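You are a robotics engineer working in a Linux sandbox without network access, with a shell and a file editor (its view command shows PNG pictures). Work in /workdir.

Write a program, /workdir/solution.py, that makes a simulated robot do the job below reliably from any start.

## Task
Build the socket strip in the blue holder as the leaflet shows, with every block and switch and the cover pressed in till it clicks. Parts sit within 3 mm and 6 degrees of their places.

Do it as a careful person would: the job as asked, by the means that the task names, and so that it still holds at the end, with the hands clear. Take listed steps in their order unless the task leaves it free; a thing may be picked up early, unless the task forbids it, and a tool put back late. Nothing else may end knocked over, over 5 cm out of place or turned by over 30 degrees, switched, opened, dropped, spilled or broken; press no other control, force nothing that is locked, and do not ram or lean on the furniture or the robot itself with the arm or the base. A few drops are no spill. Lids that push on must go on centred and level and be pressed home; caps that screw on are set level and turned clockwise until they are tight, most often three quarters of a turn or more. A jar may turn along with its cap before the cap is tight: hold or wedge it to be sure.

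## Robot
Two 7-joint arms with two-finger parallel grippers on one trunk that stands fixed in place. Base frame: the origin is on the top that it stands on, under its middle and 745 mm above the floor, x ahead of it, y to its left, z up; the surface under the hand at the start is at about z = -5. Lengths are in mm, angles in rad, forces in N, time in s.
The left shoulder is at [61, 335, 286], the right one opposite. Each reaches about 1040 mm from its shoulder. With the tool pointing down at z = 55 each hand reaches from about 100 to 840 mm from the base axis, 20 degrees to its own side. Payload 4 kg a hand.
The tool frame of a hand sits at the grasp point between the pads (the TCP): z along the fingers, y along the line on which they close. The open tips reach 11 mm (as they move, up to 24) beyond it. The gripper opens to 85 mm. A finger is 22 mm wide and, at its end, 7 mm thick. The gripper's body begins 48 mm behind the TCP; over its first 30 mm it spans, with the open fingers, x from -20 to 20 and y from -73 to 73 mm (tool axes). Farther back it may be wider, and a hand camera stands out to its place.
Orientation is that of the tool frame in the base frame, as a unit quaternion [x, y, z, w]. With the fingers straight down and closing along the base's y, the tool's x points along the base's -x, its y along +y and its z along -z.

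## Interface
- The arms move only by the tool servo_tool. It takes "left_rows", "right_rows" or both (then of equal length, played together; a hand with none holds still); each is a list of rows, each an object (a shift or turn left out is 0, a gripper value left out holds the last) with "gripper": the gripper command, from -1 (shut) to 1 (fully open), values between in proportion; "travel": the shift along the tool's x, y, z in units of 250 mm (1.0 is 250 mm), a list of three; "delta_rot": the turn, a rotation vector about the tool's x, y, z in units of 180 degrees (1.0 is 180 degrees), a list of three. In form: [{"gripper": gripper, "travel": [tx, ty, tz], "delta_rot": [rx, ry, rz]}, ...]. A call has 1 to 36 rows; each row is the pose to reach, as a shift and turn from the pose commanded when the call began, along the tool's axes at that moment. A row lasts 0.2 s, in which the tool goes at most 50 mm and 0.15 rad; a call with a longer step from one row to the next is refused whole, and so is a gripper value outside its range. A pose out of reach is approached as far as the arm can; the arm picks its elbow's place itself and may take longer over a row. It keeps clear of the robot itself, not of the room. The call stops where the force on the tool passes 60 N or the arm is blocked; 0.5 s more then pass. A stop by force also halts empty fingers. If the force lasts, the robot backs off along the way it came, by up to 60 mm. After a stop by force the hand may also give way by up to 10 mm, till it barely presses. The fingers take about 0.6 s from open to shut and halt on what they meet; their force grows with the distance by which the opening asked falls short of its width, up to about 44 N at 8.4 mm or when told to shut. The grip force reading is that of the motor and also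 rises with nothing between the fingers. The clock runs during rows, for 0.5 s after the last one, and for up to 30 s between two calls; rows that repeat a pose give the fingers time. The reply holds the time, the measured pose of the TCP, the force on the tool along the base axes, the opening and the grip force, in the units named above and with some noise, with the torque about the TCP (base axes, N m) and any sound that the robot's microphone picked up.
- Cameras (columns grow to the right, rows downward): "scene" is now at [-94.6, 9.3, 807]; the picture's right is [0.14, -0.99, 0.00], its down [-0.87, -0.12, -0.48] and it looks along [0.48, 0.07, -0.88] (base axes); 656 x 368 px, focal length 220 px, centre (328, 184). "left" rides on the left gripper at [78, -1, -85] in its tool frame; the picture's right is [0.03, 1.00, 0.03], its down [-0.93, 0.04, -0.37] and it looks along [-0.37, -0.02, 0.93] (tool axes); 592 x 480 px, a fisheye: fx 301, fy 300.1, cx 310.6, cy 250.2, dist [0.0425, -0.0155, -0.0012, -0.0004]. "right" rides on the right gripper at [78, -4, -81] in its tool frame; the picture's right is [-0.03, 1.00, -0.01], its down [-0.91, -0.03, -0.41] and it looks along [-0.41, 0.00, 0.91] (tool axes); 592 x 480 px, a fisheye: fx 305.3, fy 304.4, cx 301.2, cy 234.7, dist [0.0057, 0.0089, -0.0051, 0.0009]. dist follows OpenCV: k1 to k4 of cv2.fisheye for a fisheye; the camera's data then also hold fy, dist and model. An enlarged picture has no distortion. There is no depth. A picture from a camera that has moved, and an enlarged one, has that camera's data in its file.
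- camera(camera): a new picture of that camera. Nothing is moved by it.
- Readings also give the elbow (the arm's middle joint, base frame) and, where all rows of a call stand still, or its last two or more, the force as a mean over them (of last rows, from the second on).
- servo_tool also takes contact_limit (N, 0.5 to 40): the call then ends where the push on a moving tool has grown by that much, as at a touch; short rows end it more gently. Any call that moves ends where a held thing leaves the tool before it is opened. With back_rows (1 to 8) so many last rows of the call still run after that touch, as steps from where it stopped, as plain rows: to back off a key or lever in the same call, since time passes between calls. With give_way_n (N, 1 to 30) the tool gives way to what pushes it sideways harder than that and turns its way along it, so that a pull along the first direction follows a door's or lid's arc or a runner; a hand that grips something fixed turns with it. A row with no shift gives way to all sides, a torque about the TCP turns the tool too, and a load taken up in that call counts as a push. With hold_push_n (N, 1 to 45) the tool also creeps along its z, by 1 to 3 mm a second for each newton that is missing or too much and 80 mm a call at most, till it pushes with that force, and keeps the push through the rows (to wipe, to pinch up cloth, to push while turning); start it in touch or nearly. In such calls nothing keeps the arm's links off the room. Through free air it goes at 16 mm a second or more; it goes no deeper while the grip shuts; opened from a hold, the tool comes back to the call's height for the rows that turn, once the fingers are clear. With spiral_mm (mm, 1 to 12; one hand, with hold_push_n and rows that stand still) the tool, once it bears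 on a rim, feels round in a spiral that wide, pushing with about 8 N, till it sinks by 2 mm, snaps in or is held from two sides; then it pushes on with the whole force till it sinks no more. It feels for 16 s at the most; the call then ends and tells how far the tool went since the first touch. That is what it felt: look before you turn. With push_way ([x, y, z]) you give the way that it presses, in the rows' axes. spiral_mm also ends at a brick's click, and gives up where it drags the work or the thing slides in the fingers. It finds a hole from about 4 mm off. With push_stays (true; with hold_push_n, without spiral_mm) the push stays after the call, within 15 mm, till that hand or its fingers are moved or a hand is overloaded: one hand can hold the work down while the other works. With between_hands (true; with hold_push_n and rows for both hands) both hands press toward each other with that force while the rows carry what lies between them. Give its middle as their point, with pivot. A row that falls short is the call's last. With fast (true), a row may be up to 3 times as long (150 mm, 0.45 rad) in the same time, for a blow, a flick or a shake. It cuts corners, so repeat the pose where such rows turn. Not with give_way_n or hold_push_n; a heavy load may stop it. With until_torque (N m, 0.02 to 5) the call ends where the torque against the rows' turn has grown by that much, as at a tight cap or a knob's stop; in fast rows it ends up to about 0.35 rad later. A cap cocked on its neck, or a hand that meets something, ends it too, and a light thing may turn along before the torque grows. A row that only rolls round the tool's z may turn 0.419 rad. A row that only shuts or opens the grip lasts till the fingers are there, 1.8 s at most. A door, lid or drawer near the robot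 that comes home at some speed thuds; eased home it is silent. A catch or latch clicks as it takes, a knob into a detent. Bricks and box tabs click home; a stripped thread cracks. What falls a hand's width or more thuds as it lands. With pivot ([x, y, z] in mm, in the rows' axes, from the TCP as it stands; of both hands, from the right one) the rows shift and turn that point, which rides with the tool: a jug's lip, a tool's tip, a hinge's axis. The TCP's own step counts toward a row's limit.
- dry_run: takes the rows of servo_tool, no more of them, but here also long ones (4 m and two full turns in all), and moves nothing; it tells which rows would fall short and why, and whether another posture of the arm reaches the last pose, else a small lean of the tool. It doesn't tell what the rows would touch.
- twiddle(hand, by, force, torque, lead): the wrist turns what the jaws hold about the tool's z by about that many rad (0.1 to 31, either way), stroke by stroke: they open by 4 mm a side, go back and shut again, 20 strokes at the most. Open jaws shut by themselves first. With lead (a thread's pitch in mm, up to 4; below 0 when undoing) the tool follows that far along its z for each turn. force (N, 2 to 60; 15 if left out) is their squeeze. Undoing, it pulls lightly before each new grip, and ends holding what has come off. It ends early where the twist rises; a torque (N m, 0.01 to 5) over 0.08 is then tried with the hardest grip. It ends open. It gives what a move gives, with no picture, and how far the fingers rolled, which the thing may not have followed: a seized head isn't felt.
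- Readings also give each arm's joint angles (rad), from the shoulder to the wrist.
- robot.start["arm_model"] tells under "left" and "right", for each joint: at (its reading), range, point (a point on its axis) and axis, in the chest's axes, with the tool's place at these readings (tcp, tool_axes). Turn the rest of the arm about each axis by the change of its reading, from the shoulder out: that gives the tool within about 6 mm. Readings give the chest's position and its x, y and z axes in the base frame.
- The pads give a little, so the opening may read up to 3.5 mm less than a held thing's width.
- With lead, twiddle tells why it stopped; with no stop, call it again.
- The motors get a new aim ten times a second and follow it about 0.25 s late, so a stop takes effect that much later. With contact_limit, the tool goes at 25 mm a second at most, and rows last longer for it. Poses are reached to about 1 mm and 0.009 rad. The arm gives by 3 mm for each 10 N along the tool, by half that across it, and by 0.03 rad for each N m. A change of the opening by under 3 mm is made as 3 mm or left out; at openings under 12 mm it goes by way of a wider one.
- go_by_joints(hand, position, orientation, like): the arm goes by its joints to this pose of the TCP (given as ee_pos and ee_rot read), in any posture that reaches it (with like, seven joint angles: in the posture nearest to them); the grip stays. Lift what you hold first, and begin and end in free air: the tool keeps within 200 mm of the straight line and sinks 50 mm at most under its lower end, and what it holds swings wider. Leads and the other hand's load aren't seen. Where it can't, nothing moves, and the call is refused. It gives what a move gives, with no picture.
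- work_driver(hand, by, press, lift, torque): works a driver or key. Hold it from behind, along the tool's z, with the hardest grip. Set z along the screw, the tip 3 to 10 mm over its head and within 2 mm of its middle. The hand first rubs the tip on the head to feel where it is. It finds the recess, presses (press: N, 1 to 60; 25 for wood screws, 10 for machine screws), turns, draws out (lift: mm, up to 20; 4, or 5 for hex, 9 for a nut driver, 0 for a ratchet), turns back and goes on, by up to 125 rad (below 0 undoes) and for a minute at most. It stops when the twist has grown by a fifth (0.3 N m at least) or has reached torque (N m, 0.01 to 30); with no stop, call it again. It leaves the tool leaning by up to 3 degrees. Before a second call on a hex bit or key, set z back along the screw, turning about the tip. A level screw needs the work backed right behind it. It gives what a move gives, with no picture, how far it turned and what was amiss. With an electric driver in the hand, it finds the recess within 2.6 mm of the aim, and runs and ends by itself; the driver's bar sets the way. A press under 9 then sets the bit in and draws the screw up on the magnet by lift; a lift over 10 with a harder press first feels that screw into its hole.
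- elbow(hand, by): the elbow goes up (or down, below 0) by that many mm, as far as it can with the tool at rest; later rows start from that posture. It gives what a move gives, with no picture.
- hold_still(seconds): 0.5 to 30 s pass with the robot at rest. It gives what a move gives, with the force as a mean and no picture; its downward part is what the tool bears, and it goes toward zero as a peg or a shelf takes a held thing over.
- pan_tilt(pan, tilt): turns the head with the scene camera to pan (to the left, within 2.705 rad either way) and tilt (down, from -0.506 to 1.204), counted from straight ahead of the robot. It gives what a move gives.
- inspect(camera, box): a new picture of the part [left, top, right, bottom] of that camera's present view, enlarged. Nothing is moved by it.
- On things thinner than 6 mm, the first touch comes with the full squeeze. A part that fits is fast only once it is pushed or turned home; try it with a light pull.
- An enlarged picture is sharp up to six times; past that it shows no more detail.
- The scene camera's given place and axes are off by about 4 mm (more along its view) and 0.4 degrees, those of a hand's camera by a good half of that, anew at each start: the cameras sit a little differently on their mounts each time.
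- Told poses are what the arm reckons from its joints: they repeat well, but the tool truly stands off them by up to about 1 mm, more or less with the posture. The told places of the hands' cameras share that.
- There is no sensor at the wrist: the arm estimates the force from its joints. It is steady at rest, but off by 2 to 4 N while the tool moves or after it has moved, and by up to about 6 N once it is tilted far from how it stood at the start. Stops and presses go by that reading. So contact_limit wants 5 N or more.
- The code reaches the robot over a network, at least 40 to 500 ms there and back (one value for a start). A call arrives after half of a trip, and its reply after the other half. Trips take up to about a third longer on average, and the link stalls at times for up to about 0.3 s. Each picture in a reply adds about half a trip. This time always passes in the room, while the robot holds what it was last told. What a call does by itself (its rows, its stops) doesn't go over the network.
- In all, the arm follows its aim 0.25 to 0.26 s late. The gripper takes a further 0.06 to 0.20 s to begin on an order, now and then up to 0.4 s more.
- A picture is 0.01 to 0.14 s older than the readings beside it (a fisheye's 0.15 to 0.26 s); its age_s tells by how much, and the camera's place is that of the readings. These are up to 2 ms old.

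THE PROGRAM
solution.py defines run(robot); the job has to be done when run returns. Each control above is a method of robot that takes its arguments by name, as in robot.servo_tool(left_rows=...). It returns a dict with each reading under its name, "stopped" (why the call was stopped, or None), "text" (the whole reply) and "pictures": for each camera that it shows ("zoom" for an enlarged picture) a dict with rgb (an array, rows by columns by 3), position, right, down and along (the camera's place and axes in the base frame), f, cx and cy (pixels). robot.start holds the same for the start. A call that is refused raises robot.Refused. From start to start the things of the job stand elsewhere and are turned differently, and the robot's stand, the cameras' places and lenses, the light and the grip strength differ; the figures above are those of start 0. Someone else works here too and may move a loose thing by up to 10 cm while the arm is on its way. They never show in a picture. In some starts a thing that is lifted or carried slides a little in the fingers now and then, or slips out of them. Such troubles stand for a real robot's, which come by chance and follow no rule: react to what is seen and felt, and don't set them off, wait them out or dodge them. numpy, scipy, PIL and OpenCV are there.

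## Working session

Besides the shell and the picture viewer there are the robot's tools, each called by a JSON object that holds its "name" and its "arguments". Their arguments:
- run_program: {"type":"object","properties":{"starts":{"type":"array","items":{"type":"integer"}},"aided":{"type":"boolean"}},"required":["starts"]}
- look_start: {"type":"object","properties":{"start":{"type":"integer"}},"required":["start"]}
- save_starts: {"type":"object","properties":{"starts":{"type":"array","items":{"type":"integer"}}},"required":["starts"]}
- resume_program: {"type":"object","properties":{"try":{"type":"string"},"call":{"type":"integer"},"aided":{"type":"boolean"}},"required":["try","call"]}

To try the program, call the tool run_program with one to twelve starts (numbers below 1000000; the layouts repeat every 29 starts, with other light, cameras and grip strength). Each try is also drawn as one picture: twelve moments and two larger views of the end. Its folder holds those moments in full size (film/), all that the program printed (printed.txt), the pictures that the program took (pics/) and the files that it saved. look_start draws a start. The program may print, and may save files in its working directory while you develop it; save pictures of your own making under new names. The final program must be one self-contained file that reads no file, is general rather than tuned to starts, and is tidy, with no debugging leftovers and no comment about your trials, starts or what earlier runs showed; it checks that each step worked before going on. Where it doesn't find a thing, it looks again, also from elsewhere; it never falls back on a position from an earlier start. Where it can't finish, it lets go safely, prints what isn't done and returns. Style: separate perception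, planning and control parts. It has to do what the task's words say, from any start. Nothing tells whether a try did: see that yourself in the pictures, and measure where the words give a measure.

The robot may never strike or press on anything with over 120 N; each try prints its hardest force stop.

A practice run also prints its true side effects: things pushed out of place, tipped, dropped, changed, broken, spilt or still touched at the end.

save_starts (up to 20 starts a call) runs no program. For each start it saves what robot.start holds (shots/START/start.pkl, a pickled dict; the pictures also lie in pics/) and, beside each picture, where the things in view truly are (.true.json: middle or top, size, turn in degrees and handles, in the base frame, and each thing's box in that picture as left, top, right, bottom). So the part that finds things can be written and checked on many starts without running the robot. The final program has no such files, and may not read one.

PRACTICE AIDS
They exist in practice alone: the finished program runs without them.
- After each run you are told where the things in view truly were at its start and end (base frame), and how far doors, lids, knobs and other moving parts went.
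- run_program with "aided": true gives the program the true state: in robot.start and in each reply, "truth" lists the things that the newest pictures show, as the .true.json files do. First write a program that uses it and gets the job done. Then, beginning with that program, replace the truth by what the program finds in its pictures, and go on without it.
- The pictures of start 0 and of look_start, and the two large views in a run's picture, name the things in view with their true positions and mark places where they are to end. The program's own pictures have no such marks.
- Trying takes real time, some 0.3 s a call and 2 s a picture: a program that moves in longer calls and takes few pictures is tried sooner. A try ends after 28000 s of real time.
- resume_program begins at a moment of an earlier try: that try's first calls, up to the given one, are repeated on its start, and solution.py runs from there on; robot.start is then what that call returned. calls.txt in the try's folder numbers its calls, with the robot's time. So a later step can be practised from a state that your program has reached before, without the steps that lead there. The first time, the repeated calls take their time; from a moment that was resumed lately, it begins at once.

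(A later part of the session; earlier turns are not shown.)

View /tmp/m.png

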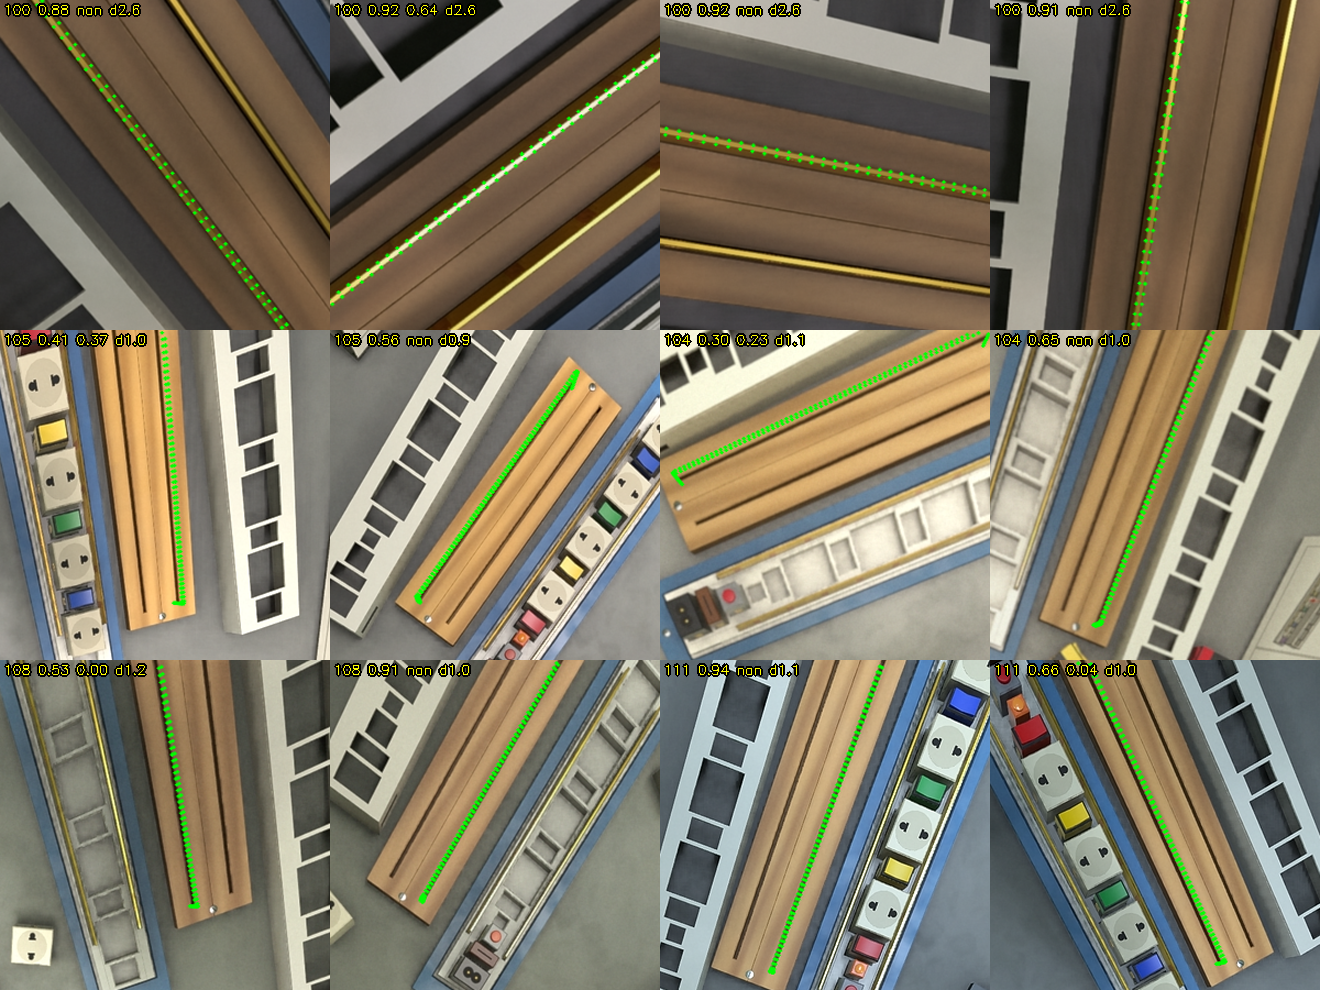

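```bash
cd /workdir && wc -l src/*.py && cat src/55_plan.py
```

```text
    13 src/00_head.py
   191 src/10_geometry.py
   118 src/15_robot.py
   194 src/20_kit.py
   253 src/30_vision.py
   298 src/35_search.py
    52 src/38_clutter.py
   254 src/40_bench.py
   135 src/50_space.py
   273 src/55_plan.py
   177 src/60_arm.py
   371 src/70_build.py
  2329 total
# ======================================================================
# Planning: grasps and carries
# ======================================================================

BEHIND_MAST = Box.between((-900, -15, -100), (-30, 15, 1500))
LEAST_ENTRY = 3.3
PRESS_LEANS = (0, 7, -7, 14, -14, 20, -20, 27, -27, 34, -34, 40, -40)
ENTRY_DEPTHS = {"rail": 10.0, "cover": 8.0}
CARRY_COST, CHANGE_OF_HANDS_COST, TOPPLING_COST, AVERSION = 30.0, 12.0, 60.0, 20.0
MOST_STATES = 600

# Where the camera stands for a survey, where it looks and how the hand is turned; an idle arm waits at its last.
SURVEY_HEIGHT = 430.0
STATIONS = {"right": [((330, -60), (350, -110), 70), ((220, -130), (180, -70), -70),
                      ((320, -380), (330, -300), -70), ((300, -600), (280, -420), 0)],
            "left": [((340, 130), (370, 130), -70), ((220, 130), (190, 80), 70), ((330, 400), (350, 380), 70),
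                     ((340, 400), (290, 420), -60), ((240, 620), (240, 480), 0)]}

# How far the middle of the fingertips goes past a part's face, by what share of a leaning pad's dip less, and the cost.
BITES = ((12.0, 0.0, 0), (6.5, 0.5, 5), (4.0, 0.8, 12))


class Grasp:
    """A way for one hand to hold a part; hold is the tool's pose in the part's frame.

    A tight grasp opens the fingers less and lets them brush past other things."""

    def __init__(self, side, hold, width, cost=0.0, tight=False):
        self.side, self.hold, self.width, self.cost, self.tight = side, hold, width, cost, tight
        self.opening, self.least_gap = (width + 5, 0.05) if tight else (max(width + 10, 13), 1.5)


class Visit:
    """A hand coming down to a part's pose with a grasp, from the posture q above it."""

    def __init__(self, grasp, pose, q, into_seat=False):
        self.grasp, self.pose, self.q, self.into_seat = grasp, pose, q, into_seat

    def room(self, space, tool, least):
        """The clearance of the hand, open and shut, on its way down to a tool pose; -1 if under least."""
        gap = space.descent(tool, np.sign(self.q[5]), self.grasp.opening, least)
        return gap if gap < 0 else min(gap, space.descent(tool, np.sign(self.q[5]), self.grasp.width, least))


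def grasps_of(shape, tight):
    """Grasps across each axis of a box-like part, from all round, that leave room for the table."""
    corners = np.concatenate([box.corners() for box in shape.solids])
    middle, half = (corners.max(0) + corners.min(0)) / 2, shape.half
    angles = np.radians(np.add.outer((0, 90, 180, 270), (0, 10, 20, 27, 40, 50, 63, 70, 80)).ravel())
    bites, offsets = BITES if tight else BITES[:-1], (0, 4.5, -4.5, 7, -7) if shape.slender else shape.offsets()
    for axis, sign, angle, (depth, share, cost), offset in product(range(3), (1, -1), angles, bites, offsets):
        closing, width = np.eye(3)[axis] * sign, np.ptp(corners[:, axis])
        approach = turn(np.eye(3)[axis] * angle)[:, axis - 1]
        corner = PAD_HALF_WIDTH * np.sqrt(np.maximum(1 - approach ** 2, 0))
        depths = np.minimum(depth - share * corner, 2 * half - 2.3 - corner)
        tips = np.where((np.abs(approach) > 0.4) & (half < 40), np.sign(approach) * (depths - half), offset * EX)
        tips[axis] = middle[axis]
        if width < FULL_OPENING - 10 and offset in (0, tips[0]):
            hold = Pose(tips - approach * tip_reach(width), np.array([np.cross(closing, approach), closing, approach]).T)
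            cost += (1, 0, 10)[axis] + (offset / 12) ** 2 + abs(offset) / 4
            yield from (Grasp(side, hold, width, cost, tight) for side in SIDES)


def lean_of(tool):
    """The angle in degrees between the fingers and straight down."""
    return np.degrees(np.arccos(np.clip(-tool.R[2, 2], -1, 1)))


def effort(start, goal):
    return 2.0 * np.abs(goal - start).max() + stride(start, goal) / 600


def entry_height(part, scale):
    """How far above its seat a part is when its foot is level with the rim of the base."""
    return RIM_Z * scale + part.shape.half[2] - part.seat.p[2]


class Planner:
    """Chooses hands, grasps and postures from the arms' present postures and what is on the bench."""

    def __init__(self, bench, arms):
        self.bench, self.arms = bench, arms
        self.shunned = []

    @cached_property
    def waiting(self):
        return {side: self.station(side, *STATIONS[side][-1]) for side in SIDES}

    def station(self, side, eye, target, yaw):
        """The posture for a view of a survey, swung round the shoulder till it is well clear of the wall; or None."""
        arm, wall = self.arms[side], self.bench.wall
        q = arm.chain.posture(viewpoint(arm.mount, np.array([*eye, SURVEY_HEIGHT]), (*target, 0), np.radians(yaw)), 1)
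        space = Space(arm.chain, [WALL.grown(20).placed(wall)], Clutter(), self.bench.table_z)
        swung = [q + angle * np.eye(7)[0] for angle in sorted(np.linspace(-1.6, 1.6, 33), key=abs) if q is not None]
        return next((q for q in swung if space.clearance(q, FULL_OPENING) > 10), None)

    def other(self, side):
        return self.arms[SIDES[side == "left"]]

    def is_waiting(self, arm):
        return arm.tool.gap(arm.chain.tool(self.waiting[arm.side]))[0] < 10

    def space(self, side, but=(), other_q=None):
        """The room for one arm, with the other one waiting unless its posture is given."""
        other = self.other(side)
        solids = other.chain.solids(self.waiting[other.side] if other_q is None else other_q)
        solids += [box.grown((2, 2, 0)) for part in self.bench.blocks if part.seated and part not in but
                   for box in part.solids()]
        solids += [*MAST, BEHIND_MAST, WALL.placed(self.bench.wall), *self.bench.solids(but)]
        return Space(self.arms[side].chain, solids, self.bench.clutter, self.bench.table_z)

    def postures(self, side, tool, after=None):
        """The postures that reach a tool pose, each with the cost of getting there now or after a visit."""
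        if after and after.grasp.side == side:
            start, cost = after.q, 0.0
        else:
            start, cost = self.arms[side].q, CHANGE_OF_HANDS_COST * bool(after or not self.is_waiting(self.other(side)))
        found = (self.arms[side].chain.posture(tool, bend) for bend in (1, -1))
        return [(cost + effort(start, q) + self.aversion(side, q), q) for q in found if q is not None and abs(q[5]) > 0.25]

    def shun(self, side, q):
        """Makes a posture dearer, so that another try goes about it in another way."""
        self.shunned.append((side, q))

    def aversion(self, side, q):
        return sum(AVERSION for whose, bad in self.shunned if whose == side and np.abs(q - bad).max() < 0.12)

    def rests(self, part, space):
        """Poses in which a block can be set down on a free spot, near its way to the base."""
        if part not in self.bench.blocks:
            return []
        spots, goal = self.bench.clutter.spots, self.bench.seat_of(part).p
        room = np.minimum(space.gaps(spots + 8 * EZ), space.gaps(spots + 60 * EZ))
        detour = np.linalg.norm(spots - part.pose.p, axis=1) + np.linalg.norm(spots - goal, axis=1)
        merit, chosen = np.minimum(room, 80) - 0.06 * detour, []
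        for spot in spots[room > 38][np.argsort(-merit[room > 38])]:
            if len(chosen) < 10 and all(np.linalg.norm(spot - other) > 90 for other in chosen):
                chosen.append(spot)
        faces = [Pose(R=self.bench.base.pose.R @ turn(axis * QUARTER)) for axis in (0 * EX, EX, -EX, EY, -EY)]
        return [rest for face in faces for spot in chosen
                for rest in yaws(45, rest=face.moved(spot).raised(np.abs(face.R[2]) @ part.shape.half))]

    def hazard(self, space, part, visit):
        """The cost of a visit's lack of room; infinite if the hand does not fit.

        Near tall things the way may have to lead high over them. A slender block may topple out of its seat's mouth
        unless the fingers have room to take it all the way in."""
        tool, least = visit.pose @ visit.grasp.hold, visit.grasp.least_gap / (1 + visit.into_seat)
        cost = max(0.0, 160 - space.gaps(visit.pose.p + [200 * EZ])[0]) / 6
        if visit.into_seat:
            cost = TOPPLING_COST * (part.shape.slender and visit.room(space, tool, least) < least)
            tool = tool.raised(entry_height(part, self.bench.scale) - LEAST_ENTRY)
        gap = visit.room(space, tool, least)
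        return np.inf if gap < least else cost + max(0.0, 7 - gap) * (0.5 if visit.into_seat else 2)

    def visits(self, grasp, pose, after, into_seat=False):
        """The visits that a grasp allows to a pose, each with its cost."""
        _, slant, down = pose.R[2] @ grasp.hold.R
        if abs(slant) < 0.65 and down < (-0.75 if into_seat else -0.4):
            tool = overhead(pose @ grasp.hold, self.bench.table_z)
            cost = (lean_of(tool) / 10) ** 2 * (5 if into_seat else 0.2 if down < -0.6 else 0.8)
            for travel, q in self.postures(grasp.side, tool, after):
                yield cost + (CARRY_COST + grasp.cost) / 2 + travel, Visit(grasp, pose, q, into_seat)

    def route(self, part, tight):
        """The cheapest chain of visits, taking and leaving by turns, that brings a part into its seat.

        A stray block is first set down on the table, where it can be told which end is its top."""
        spaces = {side: self.space(side, [part]) for side in SIDES}
        grasps, rests = list(grasps_of(part.shape, tight)), self.rests(part, spaces["left"])
        seats, last_costs = yaws(180, rest=self.bench.seat_of(part))[part.kind == "cover":], {}
        for grasp, seat in product(grasps, seats):
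            for cost, visit in self.visits(grasp, seat, None, True):
                cost += self.hazard(spaces[grasp.side], part, visit)
                if cost < last_costs.get(grasp, np.inf):
                    last_costs[grasp] = cost

        def may_finish(chain):
            return chain[-1].grasp in last_costs and not (len(chain) == 1 and part.stray and rests)

        def next_visits(chain):
            last = chain[-1] if chain else None
            if len(chain) % 2:
                options = [(last.grasp, pose) for pose in rests + seats * may_finish(chain)]
            else:
                options = [(grasp, last.pose if last else part.pose) for grasp in grasps]
            return [step for grasp, pose in options for step in self.visits(grasp, pose, last, pose in seats)]

        def still_to_pay(chain):
            last = chain[-1]
            if last.into_seat or len(chain) % 2 and may_finish(chain):
                return 0.0 if last.into_seat else last_costs[last.grasp]
            if len(chain) % 2:
                carries = 1 + np.searchsorted((66, 156), lean_of(last.grasp.hold))
            else:
                carries = 1.5 - round(last.pose.R[2, 2])
            return min(last_costs.values()) + 1.7 * CARRY_COST * carries

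        order, done = count(), set()
        queue = [(0.0, next(order), 0.0, [], True)]
        while last_costs and queue and len(done) < MOST_STATES:
            _, _, cost, chain, checked = heappop(queue)
            state = chain and (chain[-1].grasp if len(chain) % 2 else chain[-1].pose) or None
            if state in done:
                continue
            if not checked:
                steps = [(self.hazard(spaces[chain[-1].grasp.side], part, chain[-1]), chain)]
            elif chain and chain[-1].into_seat:
                log('route',part,cost,len(done),[(v.grasp.side[0],round(lean_of(v.pose@v.grasp.hold)),round(v.grasp.width),int(v.grasp.cost),*v.pose.p[:2].round().astype(int).tolist()) for v in chain])  #dbg
                return chain
            else:
                done.add(state)
                steps = [(extra, chain + [visit]) for extra, visit in next_visits(chain)]
            for extra, longer in steps:
                if extra < np.inf:
                    heappush(queue, (cost + extra + still_to_pay(longer), next(order), cost + extra, longer, not checked))
        return None

    def lowest(self, grasp, tool, heights):
        """The first of some heights over a tool pose at which the fingers have room to let go, or None."""
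        space = self.space(grasp.side)
        fingers = np.concatenate([box.surface(3) for opening in (grasp.width, grasp.opening)
                                  for box in finger_boxes(opening)[:4]])
        for height in heights:
            points = tool.raised(height)(fingers)
            if space.room(as_balls(points, 0)) > -1 and points[:, 2].min() > self.bench.table_z:
                return height
        return None

    def aside(self, visit):
        """A tool pose beside that of a visit, from which the camera sees past what the hand holds."""
        space = self.space(visit.grasp.side)
        tool = space.chain.tool(visit.q)
        poses = [tool.moved(tool.R[:, 1] * shift) for shift in (60, -60, 45, -45, 30, -30)]
        return next((pose for pose in poses if space.descent(pose, np.sign(visit.q[5]), FULL_OPENING, 8) > 0), tool)

    def press(self, thing):
        """The visit that presses on a thing in its seat with the fingertips, or None.

        On wide things they straddle the pockets. An arm that reaches far gives too much for a firm press."""
        pose, options = self.bench.seat_of(thing), []
        spaces = {side: self.space(side, self.bench.kit) for side in SIDES}
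        top = max(box.corners()[:, 2].max() for box in thing.shape.solids)
        width = 40 * self.bench.scale if thing in (self.bench.base, self.bench.cover) else 0.0
        rests = yaws(45 if thing in self.bench.blocks else 180)
        for side, rest, lean, offset in product(SIDES, rests, PRESS_LEANS, thing.shape.offsets()):
            R = rest.R @ turn(EY * np.radians(lean)) @ FINGERS_DOWN
            lowest = EZ * tip_reach(width) - EX * PAD_HALF_WIDTH * np.sign(lean and R[2, 0])
            grasp = Grasp(side, Pose(EX * offset + EZ * top - R @ lowest, R), width)
            reach = np.linalg.norm((pose.p - self.arms[side].chain.shoulder)[:2])
            strain = (lean / 10) ** 2 * 8 + (offset / 6) ** 2 + max(0.0, reach - 420) / 4 + 40 * abs(R[0, 1] * R[1, 1])
            options += [(cost + strain, Visit(grasp, pose, q))
                        for cost, q in self.postures(side, overhead(pose @ grasp.hold, self.bench.table_z))]
        for _, visit in sorted(options, key=lambda option: option[0]):
            if spaces[visit.grasp.side].descent(pose @ visit.grasp.hold, np.sign(visit.q[5]), width, 2.0) > 0:
                log('press', visit.grasp.side, lean_of(visit.grasp.hold), visit.grasp.hold(FINGERTIPS))  #dbg
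                return visit
        return None

    def outlook(self, point, sights):
        """Side and posture from which a camera sees a point from one of some offsets, unhindered if it can; or None."""
        options = []
        for side, sight, yaw in product(SIDES, sights, np.radians(range(0, 360, 45))):
            tool = viewpoint(self.arms[side].mount, point + sight, point, yaw)
            options += [(cost + lean_of(tool) / 20, side, q, sight) for cost, q in self.postures(side, tool)]
        for leeway, (_, side, q, sight) in product((15, -np.inf), sorted(options, key=lambda option: option[0])):
            space, ray = self.space(side), point + np.linspace(50 * unit(sight), sight, 30)
            stand = min(box.distance(ray).min() for box in self.arms[side].chain.stand(q))
            if stand > 15 and space.gaps(ray).min() > leeway and space.clearance(q, FULL_OPENING) > 20:
                return side, q
        return None
```

```bash
cd /workdir && cat src/70_build.py
```

```text
# ======================================================================
# Control: the job
# ======================================================================

SURVEY_BOX = (130, 30, 470, 330)
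MOST_BUMPS, MOST_SETBACKS, MOST_STEPS = 3, 10, 40
LEAST_PROUD, MOST_PROUD = -4.0, 2.0


class Builder:
    """Builds the strip part by part, and looks before and after each move."""

    def __init__(self, robot):
        self.robot, self.bench = robot, Bench()
        self.arms = {side: Arm(robot, side) for side in SIDES}
        self.planner = Planner(self.bench, self.arms)
        self.surveys, self.views = 0, []

    def build(self):
        for arm in self.arms.values():
            with suppress(Setback):
                arm.move(arm.aim.raised(max(0.0, Clutter.TALL + 70 - arm.aim.p[2])))
        self.look_for_wall()
        self.persist(self.survey, lambda: self.bench.base.pose)
        self.persist(self.touch_base, lambda: self.bench.touched)
        self.persist(self.read_leaflet, lambda: self.bench.order)
        for part in self.bench.order:
            self.planner.shunned.clear()
            self.persist(partial(self.advance, part), lambda: part.seated)

    def persist(self, step, done):
        """Repeats a step till its goal is met, and gives up after too many setbacks."""
        setbacks = 0
        for _ in range(MOST_STEPS):
            try:
                step()
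            except Setback as setback:
                log('SETBACK', setback)  #dbg
                setbacks += 1
                if setbacks == MOST_SETBACKS:
                    raise setback
                self.raise_hands()
                self.bench.in_doubt = True
            if done():
                return
        raise Setback("no headway")

    def advance(self, part):
        """Does the next thing that a part needs on its way into the strip."""
        log('--', part)  #dbg
        if part.entered:
            self.press(part)
        elif self.bench.in_doubt or not part.pose:
            self.survey()
            self.search(part)
        elif part.hides_its_top():
            self.examine(part)
        else:
            self.carry(part)

    def withdraw(self):
        self.raise_hands()
        for side in SIDES * 2:
            with suppress(Setback):
                if self.bench.wall:
                    self.park(self.arms[side])

    # Getting about

    def raise_hands(self):
        for arm in self.arms.values():
            with suppress(Setback):
                self.rise(arm)

    def rise(self, arm):
        above = lifted(arm.aim, self.bench.table_z)
        if above.gap(arm.aim)[0] > 1:
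            arm.move(above)

    def steer(self, arm, q, load=None):
        if arm.bumps >= MOST_BUMPS:
            raise Setback(f"the {arm.side} arm keeps meeting something that is not seen")
        way = self.planner.space(arm.side, other_q=self.planner.other(arm.side).q).way(arm.q, q, arm.opening, load)
        try:
            if way is None:
                raise Setback(f"no free way for the {arm.side} arm")
            for stop in way:
                arm.travel(stop)
        except Setback:
            self.planner.shun(arm.side, q)
            raise

    def park(self, arm):
        if not self.planner.is_waiting(arm):
            self.steer(arm, self.planner.waiting[arm.side])

    def go(self, side, q, load=None):
        """Brings an arm into a posture once the other has made room, and returns it."""
        try:
            self.park(self.planner.other(side))
        except Setback:
            self.park(self.arms[side])
            self.park(self.planner.other(side))
        self.steer(self.arms[side], q, load)
        return self.arms[side]

    # Looking

    def look_for_wall(self):
        views = []
        for pans in ((-0.3, 0.3), (-0.9, 0.9)):
            for pan in pans:
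                self.robot.pan_tilt(pan=pan, tilt=0.95)
                picture = self.robot.camera(camera="scene")["pictures"]["scene"]
                views.append(View(picture, "head", Pose(), Lens.told_pose(picture)))
            keep('wall', views, None)  #dbg
            self.bench.wall = find_wall(views)
            if self.bench.wall:
                return
        raise Setback("the wall behind the table is not in sight")

    def survey(self):
        """Looks over the whole table, each time from other places, and finds what is on it."""
        self.views, shift = [], turn(EZ * 2.4 * self.surveys)[:2, 0] * (60 if self.surveys else 0)
        self.surveys += 1
        for side, stations in STATIONS.items():
            for q in (self.planner.station(side, eye + shift, target, yaw) for eye, target, yaw in stations):
                with suppress(Setback):
                    if q is not None:
                        arm, other = self.go(side, q), self.planner.other(side)
                        if not arm.calibrated:
                            arm.calibrate()
                        self.views.append(arm.picture(SURVEY_BOX).block(other.chain.solids(other.q)))
        keep('survey', self.views, self.bench)  #dbg
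        self.take_stock()

    def take_stock(self):
        if not self.bench.take_stock(self.views):
            raise Setback("the holder, the rack or the leaflet is not in sight")
        for view in self.views:
            arm = self.arms[view.side]
            arm.mount, arm.grey = view.tool.inverse() @ view.camera, view.grey
        log('bench', round(self.bench.scale * 100, 2), self.bench.table_z, [(str(t), t.pose and t.pose.p.round(1).tolist()) for t in self.bench.kit])  #dbg

    def touch_base(self):
        """Feels the true height of the base, and corrects the survey by it."""
        self.bench.level(self.bear_on(self.bench.base, 12, LIGHT_PRESS)[0] + PAD_GIVE)
        self.take_stock()

    def look_from(self, point, sights, radius):
        """Views of a point from one of some offsets."""
        outlook = self.planner.outlook(point, sights)
        if not outlook:
            return []
        arm = self.go(*outlook)
        self.planner.shun(*outlook)
        arm.grip(FULL_OPENING)
        return arm.look([point], radius)

    def search(self, part):
        """Follows the leads to a lost part with close looks, and also notes what it has knocked aside."""
        while not part.pose:
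            if not part.leads:
                raise Setback(f"the {part} is nowhere to be seen")
            spot, views = np.array([*part.leads.pop(0), self.bench.table_z + 20]), []
            for way in yaws(90):
                with suppress(Setback):
                    views += self.look_from(spot, sights_round(way(EX + EY), (0, 25, -25), (60, 72), (280, 340)), SEARCH_RADIUS)
            keep('drop', views, (str(part), spot, self.bench))  #dbg
            near = [other for other in self.bench.parts if np.linalg.norm(other.last_pose.p - spot) < SEARCH_RADIUS]
            for thing in dict.fromkeys([part, *near]):
                if len(views) > 1 and not thing.pose:
                    self.bench.find_stray(thing, views, spot)
            if part.pose:
                self.bench.map_clutter(self.views)

    def read_leaflet(self):
        leaflet = self.bench.leaflet.pose
        sights = sights_round(leaflet.R[:, 2], (0, 25, -25), (45, 30), (300, 380))
        for view in self.look_from(leaflet(np.mean(LEAFLET_SWITCH_SPOTS, 0)), sights, 75):
            keep('leaflet', [view], leaflet)  #dbg
            colours = read_leaflet(view, leaflet)
            if colours:
                return self.bench.assign_seats(colours)
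        raise Setback("the leaflet cannot be read")

    def examine(self, part):
        """Looks at the ends of a lying block till it has seen the top."""
        views = []
        for end in (part.pose.R[:, 2], -part.pose.R[:, 2]):
            if not part.examined:
                views += self.look_from(part.pose.p, sights_round(end, (25, -25, 45, -45), (45, 35), (230, 300)), 40)
                if views:
                    self.confirm(part, views)
        part.examined = True

    def confirm(self, part, views):
        if not self.bench.confirm(part, views):
            raise Setback(f"the {part} is not where it was")

    def sight_base(self, arm, part, leave, hold):
        """Measures the base from above a seat, past the held part, and returns the seat's pose."""
        seat = self.bench.base.pose.inverse() @ leave.pose
        if part is self.bench.cover:
            arm.move(self.planner.aside(leave))
        views = arm.look(leave.pose(part.shape.spots()), 60)
        if not self.bench.confirm_base(views, [box.placed(arm.tool @ hold.inverse()) for box in part.shape.solids]):
            raise Setback("the base is not where it was")
        return self.bench.base.pose @ seat

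    def check_hold(self, arm, part, grasp):
        """The tool's pose in the frame of the part as that now sits in the fingers."""
        pose = arm.tool @ grasp.hold.inverse()
        hold = arm.holds(grasp.width) and fit_hold(arm.look(pose(part.shape.spots()), 34), part.shape, grasp.hold)
        if not hold:
            raise Setback(f"the {part} has slipped")
        return hold

    # Handling

    def carry(self, part):
        """Takes a part and leaves it in its seat, or on the table in a pose that is nearer to that."""
        route = self.planner.route(part, tight=False) or self.planner.route(part, tight=True)
        if not route:
            raise Setback(f"no way to bring the {part} to its seat")
        take, leave = route[:2]
        grasp, arm = take.grasp, self.go(take.grasp.side, take.q)
        arm.grip(max(grasp.opening, 45))
        self.confirm(part, arm.look(part.pose(part.shape.spots()), 40))
        if np.greater(part.pose.gap(take.pose), (6, 0.15)).any():
            return
        tool, load = part.pose @ grasp.hold, grasp.hold.local(part.shape.body.surface(12))
        self.pick(arm, part, take, tool)
        origin, part.pose = part.pose, None
        try:
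            self.rise(arm)
            self.go(arm.side, leave.q, load)
            hold = self.check_hold(arm, part, grasp)
            (self.insert if leave.into_seat else self.set_down)(arm, part, leave, hold)
        except Setback:
            self.planner.shun(arm.side, leave.q)
            last_pose = arm.tool @ grasp.hold.inverse()
            if self.put_back(arm, take, tool, load):
                part.pose = origin
            else:
                part.lose(last_pose)
            raise
        part.stray = False
        arm.grip(grasp.opening)
        self.rise(arm)

    def pick(self, arm, part, take, tool):
        arm.grip(take.grasp.opening)
        try:
            self.lower(arm, tool)
            if take.grasp.tight:
                arm.move(tool.raised(-2))
            arm.grip(0)
            log('grip', take.grasp.width, arm.opening)  #dbg
            if not arm.holds(take.grasp.width):
                raise Setback(f"the fingers missed the {part}")
        except Setback:
            self.planner.shun(arm.side, take.q)
            part.lose(part.pose)
            arm.grip(take.grasp.opening)
            raise

    def lower(self, arm, tool):
        arm.move(overhead(tool, self.bench.table_z), poised(tool))
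        arm.feel(tool)
        arm.settle()

    def set_down(self, arm, part, leave, hold):
        tool = leave.pose @ hold
        height = self.planner.lowest(leave.grasp, tool, np.arange(0, 5, 0.5))
        if height is None:
            raise Setback(f"no room to set the {part} down")
        self.lower(arm, tool.raised(height + 3))
        arm.move(tool.raised(height - 0.5), pace=2.0)
        part.pose = leave.pose

    def insert(self, arm, part, leave, hold):
        """Lowers a part into the mouth of its seat, and pushes a slender one home if the fingers have room.

        A part that has slid down in the fingers is in before the hand is low; to lift it would lift the base."""
        tool = self.sight_base(arm, part, leave, hold) @ hold
        rim = entry_height(part, self.bench.scale)
        lowest = self.planner.lowest(leave.grasp, tool, np.arange(0, rim - 2.2, 0.5))
        if lowest is None:
            raise Setback(f"no room to put the {part} in")
        height = max(lowest, rim - ENTRY_DEPTHS.get(part.kind, 7.0))
        inside = tool.p[2] + (height + 1.2 if part.shape.long else rim - 0.2 * (rim - height))
        arm.clicked, all_the_way = False, part.shape.slender and lowest == 0
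        try:
            self.lower(arm, tool.raised(rim + 3))
            arm.move(tool.raised(height), pace=2.0)
            log('insert', rim, height, arm.tool.p - tool.p)  #dbg
            if all_the_way or arm.tool.p[2] > inside:
                arm.grope(PRESS_IN_GRIP if all_the_way else NUDGE)
                log('groped', arm.tool.p - tool.p, arm.clicked)  #dbg
            if not arm.clicked and arm.tool.p[2] > inside:
                raise Setback(f"the {part} does not go in")
        except Setback:
            if not arm.is_caught():
                raise
        arm.ease()
        part.entered, part.seated = True, arm.clicked and arm.tool.p[2] < tool.p[2] + 3
        part.pose = self.bench.seat_of(part) if part.seated else arm.tool @ hold.inverse()

    def put_back(self, arm, take, tool, load):
        """Returns what is still in the fingers to where it was taken, else lets go low; tells whether it is back."""
        back = False
        arm.grip(0)
        with suppress(Setback):
            self.rise(arm)
            if not arm.is_empty():
                self.steer(arm, take.q, load)
                self.lower(arm, tool)
                back = True
        with suppress(Setback):
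            if not arm.is_empty() and arm.tool.p[2] > tool.p[2] + CLOSING_IN:
                arm.feel(arm.aim.raised(self.bench.table_z + 12 - arm.aim(FINGERTIPS)[2]))
        arm.grip(max(take.grasp.opening, arm.opening + 6))
        return back

    def bear_on(self, thing, height, force):
        """Presses on a thing with the fingertips from a height above its seat.

        Tells how far above the seat the thing then stood, and whether it clicked."""
        plan = self.planner.press(thing)
        if not plan:
            raise Setback(f"no way to press on the {thing}")
        arm = self.go(plan.grasp.side, plan.q)
        self.planner.shun(arm.side, plan.q)
        arm.grip(plan.grasp.width)
        if thing in self.bench.blocks:
            self.bench.confirm_base(arm.look([plan.pose.p], 60), thing.solids())
        tool = self.bench.seat_of(thing) @ plan.grasp.hold
        try:
            self.lower(arm, tool.raised(height))
            return arm.push(force, height - LEAST_PROUD).p[2] - tool.p[2], arm.clicked
        finally:
            self.raise_hands()

    def press(self, part):
        """Presses a part home, harder and harder till it clicks; a rail only has to lie on the floor of its slot."""
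        for tries_left in (2, 1, 0):
            with suppress(Setback):
                force = FAIR_PRESS if part in self.bench.rails and tries_left == 2 else FIRM_PRESS
                proud, clicked = self.bear_on(part, entry_height(part, self.bench.scale) + 1, force)
                log('proud', proud)  #dbg
                if proud < LEAST_PROUD:
                    break
                if proud < MOST_PROUD + clicked and (clicked or not tries_left or part is not self.bench.cover):
                    part.pose, part.seated = self.bench.seat_of(part), True
                    return
        part.lose(self.bench.seat_of(part))
        raise Setback(f"the {part} does not go home")


def run(robot):
    robot = Spy(robot)  #dbg
    builder = Builder(robot)
    robot.builder = builder  #dbg
    try:
        builder.build()
    except (Setback, robot.Refused) as trouble:
        print(f"Stopped: {trouble}.")
    builder.withdraw()
    missing = [str(part) for part in builder.bench.parts if not part.seated]
    print(f"Not done: {', '.join(missing)}." if missing else "The socket strip is built.")
```

```bash
cd /workdir && cat src/40_bench.py
```

```text
# ======================================================================
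# Perception: what is where on the bench
# ======================================================================

BUILD_ORDER = ("rail", "mains", "fuse", "breaker", "lamp", "outlet", "switch", "charger", "cover")
SEARCH_RADIUS = 100.0
WALL = Box.between((-20, -2000, 0), (900, 2000, 1500))


class Thing:
    """Something on the bench; its pose is None while it is not known where it is.

    A part of the strip also has a seat, its pose in the base's frame, which it first enters and then is pressed into.
    A stray part has fallen, and may lie at any angle."""

    def __init__(self, kind, shape, colour=None):
        self.kind, self.shape, self.colour = kind, shape, colour
        self.seat, self.seated = Pose(), False
        self.lose(Pose((*(TABLE_LOW + TABLE_HIGH) / 2, 0), turn(EZ * QUARTER)))

    def lose(self, last_pose):
        """Forgets how the thing lies; leads are the spots round which to search for it, the likeliest first."""
        self.pose, self.last_pose = None, last_pose
        self.examined = self.entered = self.stray = False
        spots = last_pose.p[:2] + 0.9 * SEARCH_RADIUS * np.array(sorted(product(range(-4, 5), repeat=2), key=np.linalg.norm))
        self.leads = [spot for spot in spots if (spot > TABLE_LOW).all() and (spot < TABLE_HIGH).all()]

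    def update(self, pose, seen):
        if seen:
            self.pose = pose
        elif self.pose:
            self.lose(self.pose)

    def __str__(self):
        return f"{self.colour} {self.kind}" if self.colour else self.kind

    def solids(self):
        return [box.placed(self.pose) for box in self.shape.solids] if self.pose else []

    def hides_its_top(self):
        """Whether this is a lying block of which it is not yet known which end is the top."""
        return not (self.examined or self.stray) and self.pose.R[2, 2] < 0.7

    def overlaps(self, other, pose):
        """Whether another thing in that pose would take the same room as this one."""
        core = other.shape.body.grown(-4).placed(pose)
        return any(min(box.distance(pose.p), core.distance(box.surface(4)).min()) < 0 for box in self.solids())


class Bench:
    """The table with the kit and whatever else stands on it."""

    def __init__(self):
        self.scale, self.table_z, self.wall, self.clutter = 1.0, NOMINAL_TABLE_Z, None, Clutter()
        self.base, self.rack = Thing("base", base_shape()), Thing("rack", rack_shape())
        self.leaflet, self.cover = Thing("leaflet", leaflet_shape()), Thing("cover", cover_shape())
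        self.rails = [Thing("rail", rail_shape()) for _ in range(2)]
        self.blocks = [Thing(kind, block_shape(kind, None)) for kind in POCKETS if kind != "switch"]
        self.blocks += [Thing("switch", block_shape("switch", colour), colour) for colour in SWITCH_COLOURS]
        self.parts = [*self.rails, *self.blocks, self.cover]
        self.kit = [self.base, self.rack, *self.parts]
        self.order, self.in_doubt, self.touched = [], True, False

    def known(self):
        return [thing for thing in self.kit if thing.pose]

    def seat_of(self, thing):
        return self.base.pose @ thing.seat

    def solids(self, but=()):
        return [box for thing in (self.leaflet, *self.kit) if thing not in but for box in thing.solids()]

    def assembly(self):
        """The shape of the base with what has been built into it."""
        return assembly_shape([(self.base.shape, Pose())] + [(part.shape, part.seat) for part in self.parts if part.seated])

    def rescale(self, scale):
        self.scale = scale
        for thing in self.kit:
            thing.shape = thing.shape.at_scale(scale)

    def assign_seats(self, colours):
        """Gives each part its seat and its turn, with the switches in this order."""
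        free, colours = list(self.parts), iter(colours)
        seats = [("rail", (0, y, FLOOR_Z + RAIL_HALF[2])) for y in (-SLOT_Y, SLOT_Y)]
        seats += [(kind, (x, 0, FLOOR_Z + BLOCK_TOP)) for kind, x in zip(POCKETS, pocket_middles())]
        seats += [("cover", (0, 0, LIP_Z + COVER_HALF[2]))]
        for kind, place in sorted(seats, key=lambda seat: BUILD_ORDER.index(seat[0])):
            name = f"{next(colours)} switch" if kind == "switch" else kind
            part = free.pop([str(part) for part in free].index(name))
            part.seat = Pose(np.multiply(place, self.scale))
            self.order.append(part)

    def take_stock(self, views):
        """Finds everything in the views of a survey; tells whether the fixtures are known."""
        for view in views:
            view.grey = table_grey([other for other in views if other.side == view.side])
        if len(views) < 4 or not (self.base.pose or self.find_fixtures(views)):
            return False
        for view in views:
            view.block([WALL.placed(self.wall), *self.leaflet.solids()])
        self.find_parts(views)
        if not self.order:
            self.adjust(views, [thing for thing in self.known() if thing not in self.rails], (4, 3, 2, 1.5, 1))
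            self.find_rails(views)
        self.map_clutter(views)
        self.in_doubt = False
        return True

    def map_clutter(self, views):
        columns = [box for side in SIDES for box in Chain(side).column]
        self.clutter.map(views, [*self.solids(), *MAST, *columns], self.table_z)

    def find_fixtures(self, views):
        """Finds the base, the rack and the leaflet, and with them the kit's scale; tells whether it did."""
        score, base, scale = rough_base(views)
        self.rescale(scale)
        fits = [(score, base), find_flat(views, self.rack.shape, self.table_z + self.rack.shape.half[2]),
                find_leaflet(views, base, self.wall, self.table_z)]
        if min(score for score, _ in fits) > LEAST_LIKENESS:
            self.base.pose, self.rack.pose, self.leaflet.pose = (pose for _, pose in fits)
            self.adjust(views, [self.base, self.rack], (8, 6, 4, 3, 2, 1.5))
        return self.base.pose is not None

    def adjust(self, views, things, reaches):
        """Fits the things, the kit's scale, the table's height and the tilt of each camera all together."""
        pairs = [(view, k) for view in views for k, thing in enumerate(things)
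                 if len(thing.shape.edges_in(view, thing.pose)) > 20]
        spread = [0 if self.touched else 8, 0.03] + [0.005, 0.005, 0.001] * 2
        spread += [value for thing in things for value in (8, 8, 8 / thing.shape.half.max())]

        def error(view, x):
            return np.r_[0, 0, 0, x[2:5] if view.side == "left" else x[5:8]]

        def posed(k, x):
            (*shift, yaw), pose = x[8:].reshape(-1, 3)[k], things[k].pose
            return pose.turned(EZ * yaw).moved([*shift, x[0] + x[1] * (pose.p[2] - self.table_z)])

        def model(i, x):
            view, k = pairs[i]
            return things[k].shape.edges_in(view, posed(k, x)), posed(k, x)

        def place(i, x, points):
            view, k = pairs[i]
            return as_seen(view.tool, error(view, x), posed(k, x)(points * (1 + x[1])))

        x, _ = fit_edges([view for view, _ in pairs], model, place, spread, reaches)
        for view in views:
            view.camera = view.tool.nudged(error(view, x)) @ view.tool.inverse() @ view.camera
        for k, thing in enumerate(things):
            thing.pose = posed(k, x)
        self.table_z += x[0]
        self.rescale(self.scale * (1 + x[1]))

    def level(self, rise):
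        """Corrects all heights by what a touch has shown."""
        self.table_z, self.touched = self.table_z + rise, True
        for thing in self.known():
            thing.pose = thing.pose.raised(rise)

    def find_parts(self, views):
        """Checks that the loose parts are where they were, and searches for the others."""
        for part in (*self.blocks, self.cover):
            if part.pose and not (part.entered or part.stray):
                score, pose = best_fit(views, part.shape, [part.pose], (4, 3, 2, 1.5))
                part.update(pose, score > GOOD_LIKENESS and pose.gap(part.pose)[0] < 5)
        places = table_places(4, self.table_z)
        islands, sightings = island_map(views, places), []
        lost = [part for part in self.blocks if not part.pose]
        for part in {str(part): part for part in lost}.values():
            fits = block_sightings(views, part.shape, part.colour or KEY_PAINTS[part.kind], places, islands)
            sightings += [(*fit, twin) for fit in fits for twin in lost if str(twin) == str(part)]
        if not self.cover.pose:
            sightings.append((*find_flat(views, self.cover.shape, self.table_z + self.cover.shape.half[2]), self.cover))
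        for score, pose, part in sorted(sightings, key=lambda sighting: -sighting[0]):
            if score > LEAST_LIKENESS and not part.pose and not any(other.overlaps(part, pose) for other in self.kit):
                part.pose = pose

    def find_rails(self, views):
        for rail, y in zip(self.rails, (RACK_SLOT_Y, -RACK_SLOT_Y)):
            slot = self.rack.pose @ Pose(np.array([0, y, RACK_RAIL_Z]) * self.scale)
            rail.update(slot, outline_match(sharpest(views, slot.p, 5), rail.shape, slot) > LEAST_LIKENESS)

    def find_stray(self, part, views, spot):
        """Searches close views round a spot for a part that may lie on or against other things."""
        solids, thinnest = self.solids(), part.shape.half.min()
        views = [view.behind(box.grown(-2) for box in solids) for view in views]
        heights = self.table_z + np.arange(2, 60, 5)
        places = grid(*[np.arange(v - SEARCH_RADIUS, v + SEARCH_RADIUS, 4) for v in spot[:2]], heights).reshape(-1, 3)
        gaps = np.min([places[:, 2] - self.table_z, *(box.distance(places) for box in solids)], 0)
        places = places[(gaps > max(-2, thinnest - 12)) & (gaps < thinnest + 16)]
        for pose in stray_sightings(views, part.shape, part.last_pose, places):
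            log('stray', part, len(views), pose.p, pose.R[2], self.has_room(part, pose))  #dbg
            if self.has_room(part, pose):
                part.pose, part.stray = pose, True
                part.entered = self.has_entered(part)
                return

    def has_room(self, part, pose):
        """Whether a part could lie in a pose without being inside the table or another thing."""
        if part.shape.body.placed(pose).corners()[:, 2].min() < self.table_z - 4:
            return False
        if part.shape.long:
            return all(pose.gap(other.pose)[0] > part.shape.half.min() for other in self.known())
        sunk = min(box.distance(pose.p) for box in self.solids()) < -2
        return not sunk and not any(other.overlaps(part, pose) for other in (*self.blocks, *self.rails, self.rack))

    def has_entered(self, part):
        """Whether a part stands upright with its whole foot in its seat."""
        offset = self.seat_of(part).inverse() @ part.pose
        foot = np.sort(self.base.pose.local(part.shape.body.placed(part.pose).corners())[:, 2])[:4]
        askew = min(abs(offset.R[0, 0]), offset.R[2, 2]) < np.cos(0.2)
        return not askew and np.abs(offset.p[:2]).max() < 4 and foot.max() < RIM_Z * self.scale

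    def confirm(self, part, views):
        """Refines the pose of a part from close views; tells whether it is still there."""
        views, pose = [view.behind(self.solids(but=[part])) for view in views], part.pose
        keep('confirm', views, (str(part), pose, self.scale, part.entered, self.rack.pose))  #dbg
        if part.stray:
            pose = fit_free(views, part.shape, pose, CLOSE_REACHES[2:])
        elif part in self.blocks:
            pose = sort_out_faces(views, part.shape, pose, 0.2 if part.examined else 0.0)
            top = part.shape.marks[part.shape.marks.points[:, 2] > 3]
            part.examined |= mark_evidence(views, part.shape, pose, top) > 0.2
        else:
            pose = fit_level(views, part.shape, pose, CLOSE_REACHES[2 * (part in self.rails):])[0]
        score = outline_match(views, part.shape, pose)
        log('confirm', part, len(views), score, pose.p - part.pose.p, np.degrees(pose.gap(part.pose)[1]), part.examined, 'at', pose.p)  #dbg
        part.update(pose, score > LEAST_LIKENESS)
        return bool(part.pose)

    def confirm_base(self, views, blockers):
        """Refines the pose of the base from close views; tells whether they show it."""
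        views, shape = [view.behind(blockers) for view in views], self.assembly()
        keep('base', views, (shape, self.base.pose))  #dbg
        pose, share = fit_pose(views, shape, self.base.pose, (2, 2, 0, 0, 0, 0.003), CLOSE_REACHES[1:])
        log('base', len(views), share, pose.p - self.base.pose.p, np.degrees(heading(pose.R[:, 0])), 'at', pose.p)  #dbg
        if share > 0.25:
            self.base.pose = pose
        return share > 0.25


def read_leaflet(view, leaflet):
    """The order of the switches' colours in the leaflet's view from above, or None if it is unclear."""
    channels = np.array([list(PAINTS).index(colour) for colour in SWITCH_COLOURS])
    shifts, patch = grid((-4, 0, 4), range(-12, 13), [0]).reshape(-1, 3), grid((-2, 0, 2), (-1, 1), [0]).reshape(-1, 3)
    points = leaflet(shifts[:, None, None] + np.array(LEAFLET_SWITCH_SPOTS)[:, None] + patch)
    shares = np.array([view.read(view.paints, channel, points).mean(-1) for channel in channels])
    scores = {order: shares[order, :, range(4)].mean(0).max() for order in permutations(range(4))}
    best, second = sorted(scores, key=scores.get, reverse=True)[:2]
    log('leaflet',best,scores[best],scores[second])  #dbg
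    return [SWITCH_COLOURS[k] for k in best] if scores[best] > max(0.5, scores[second] + 0.15) else None
```

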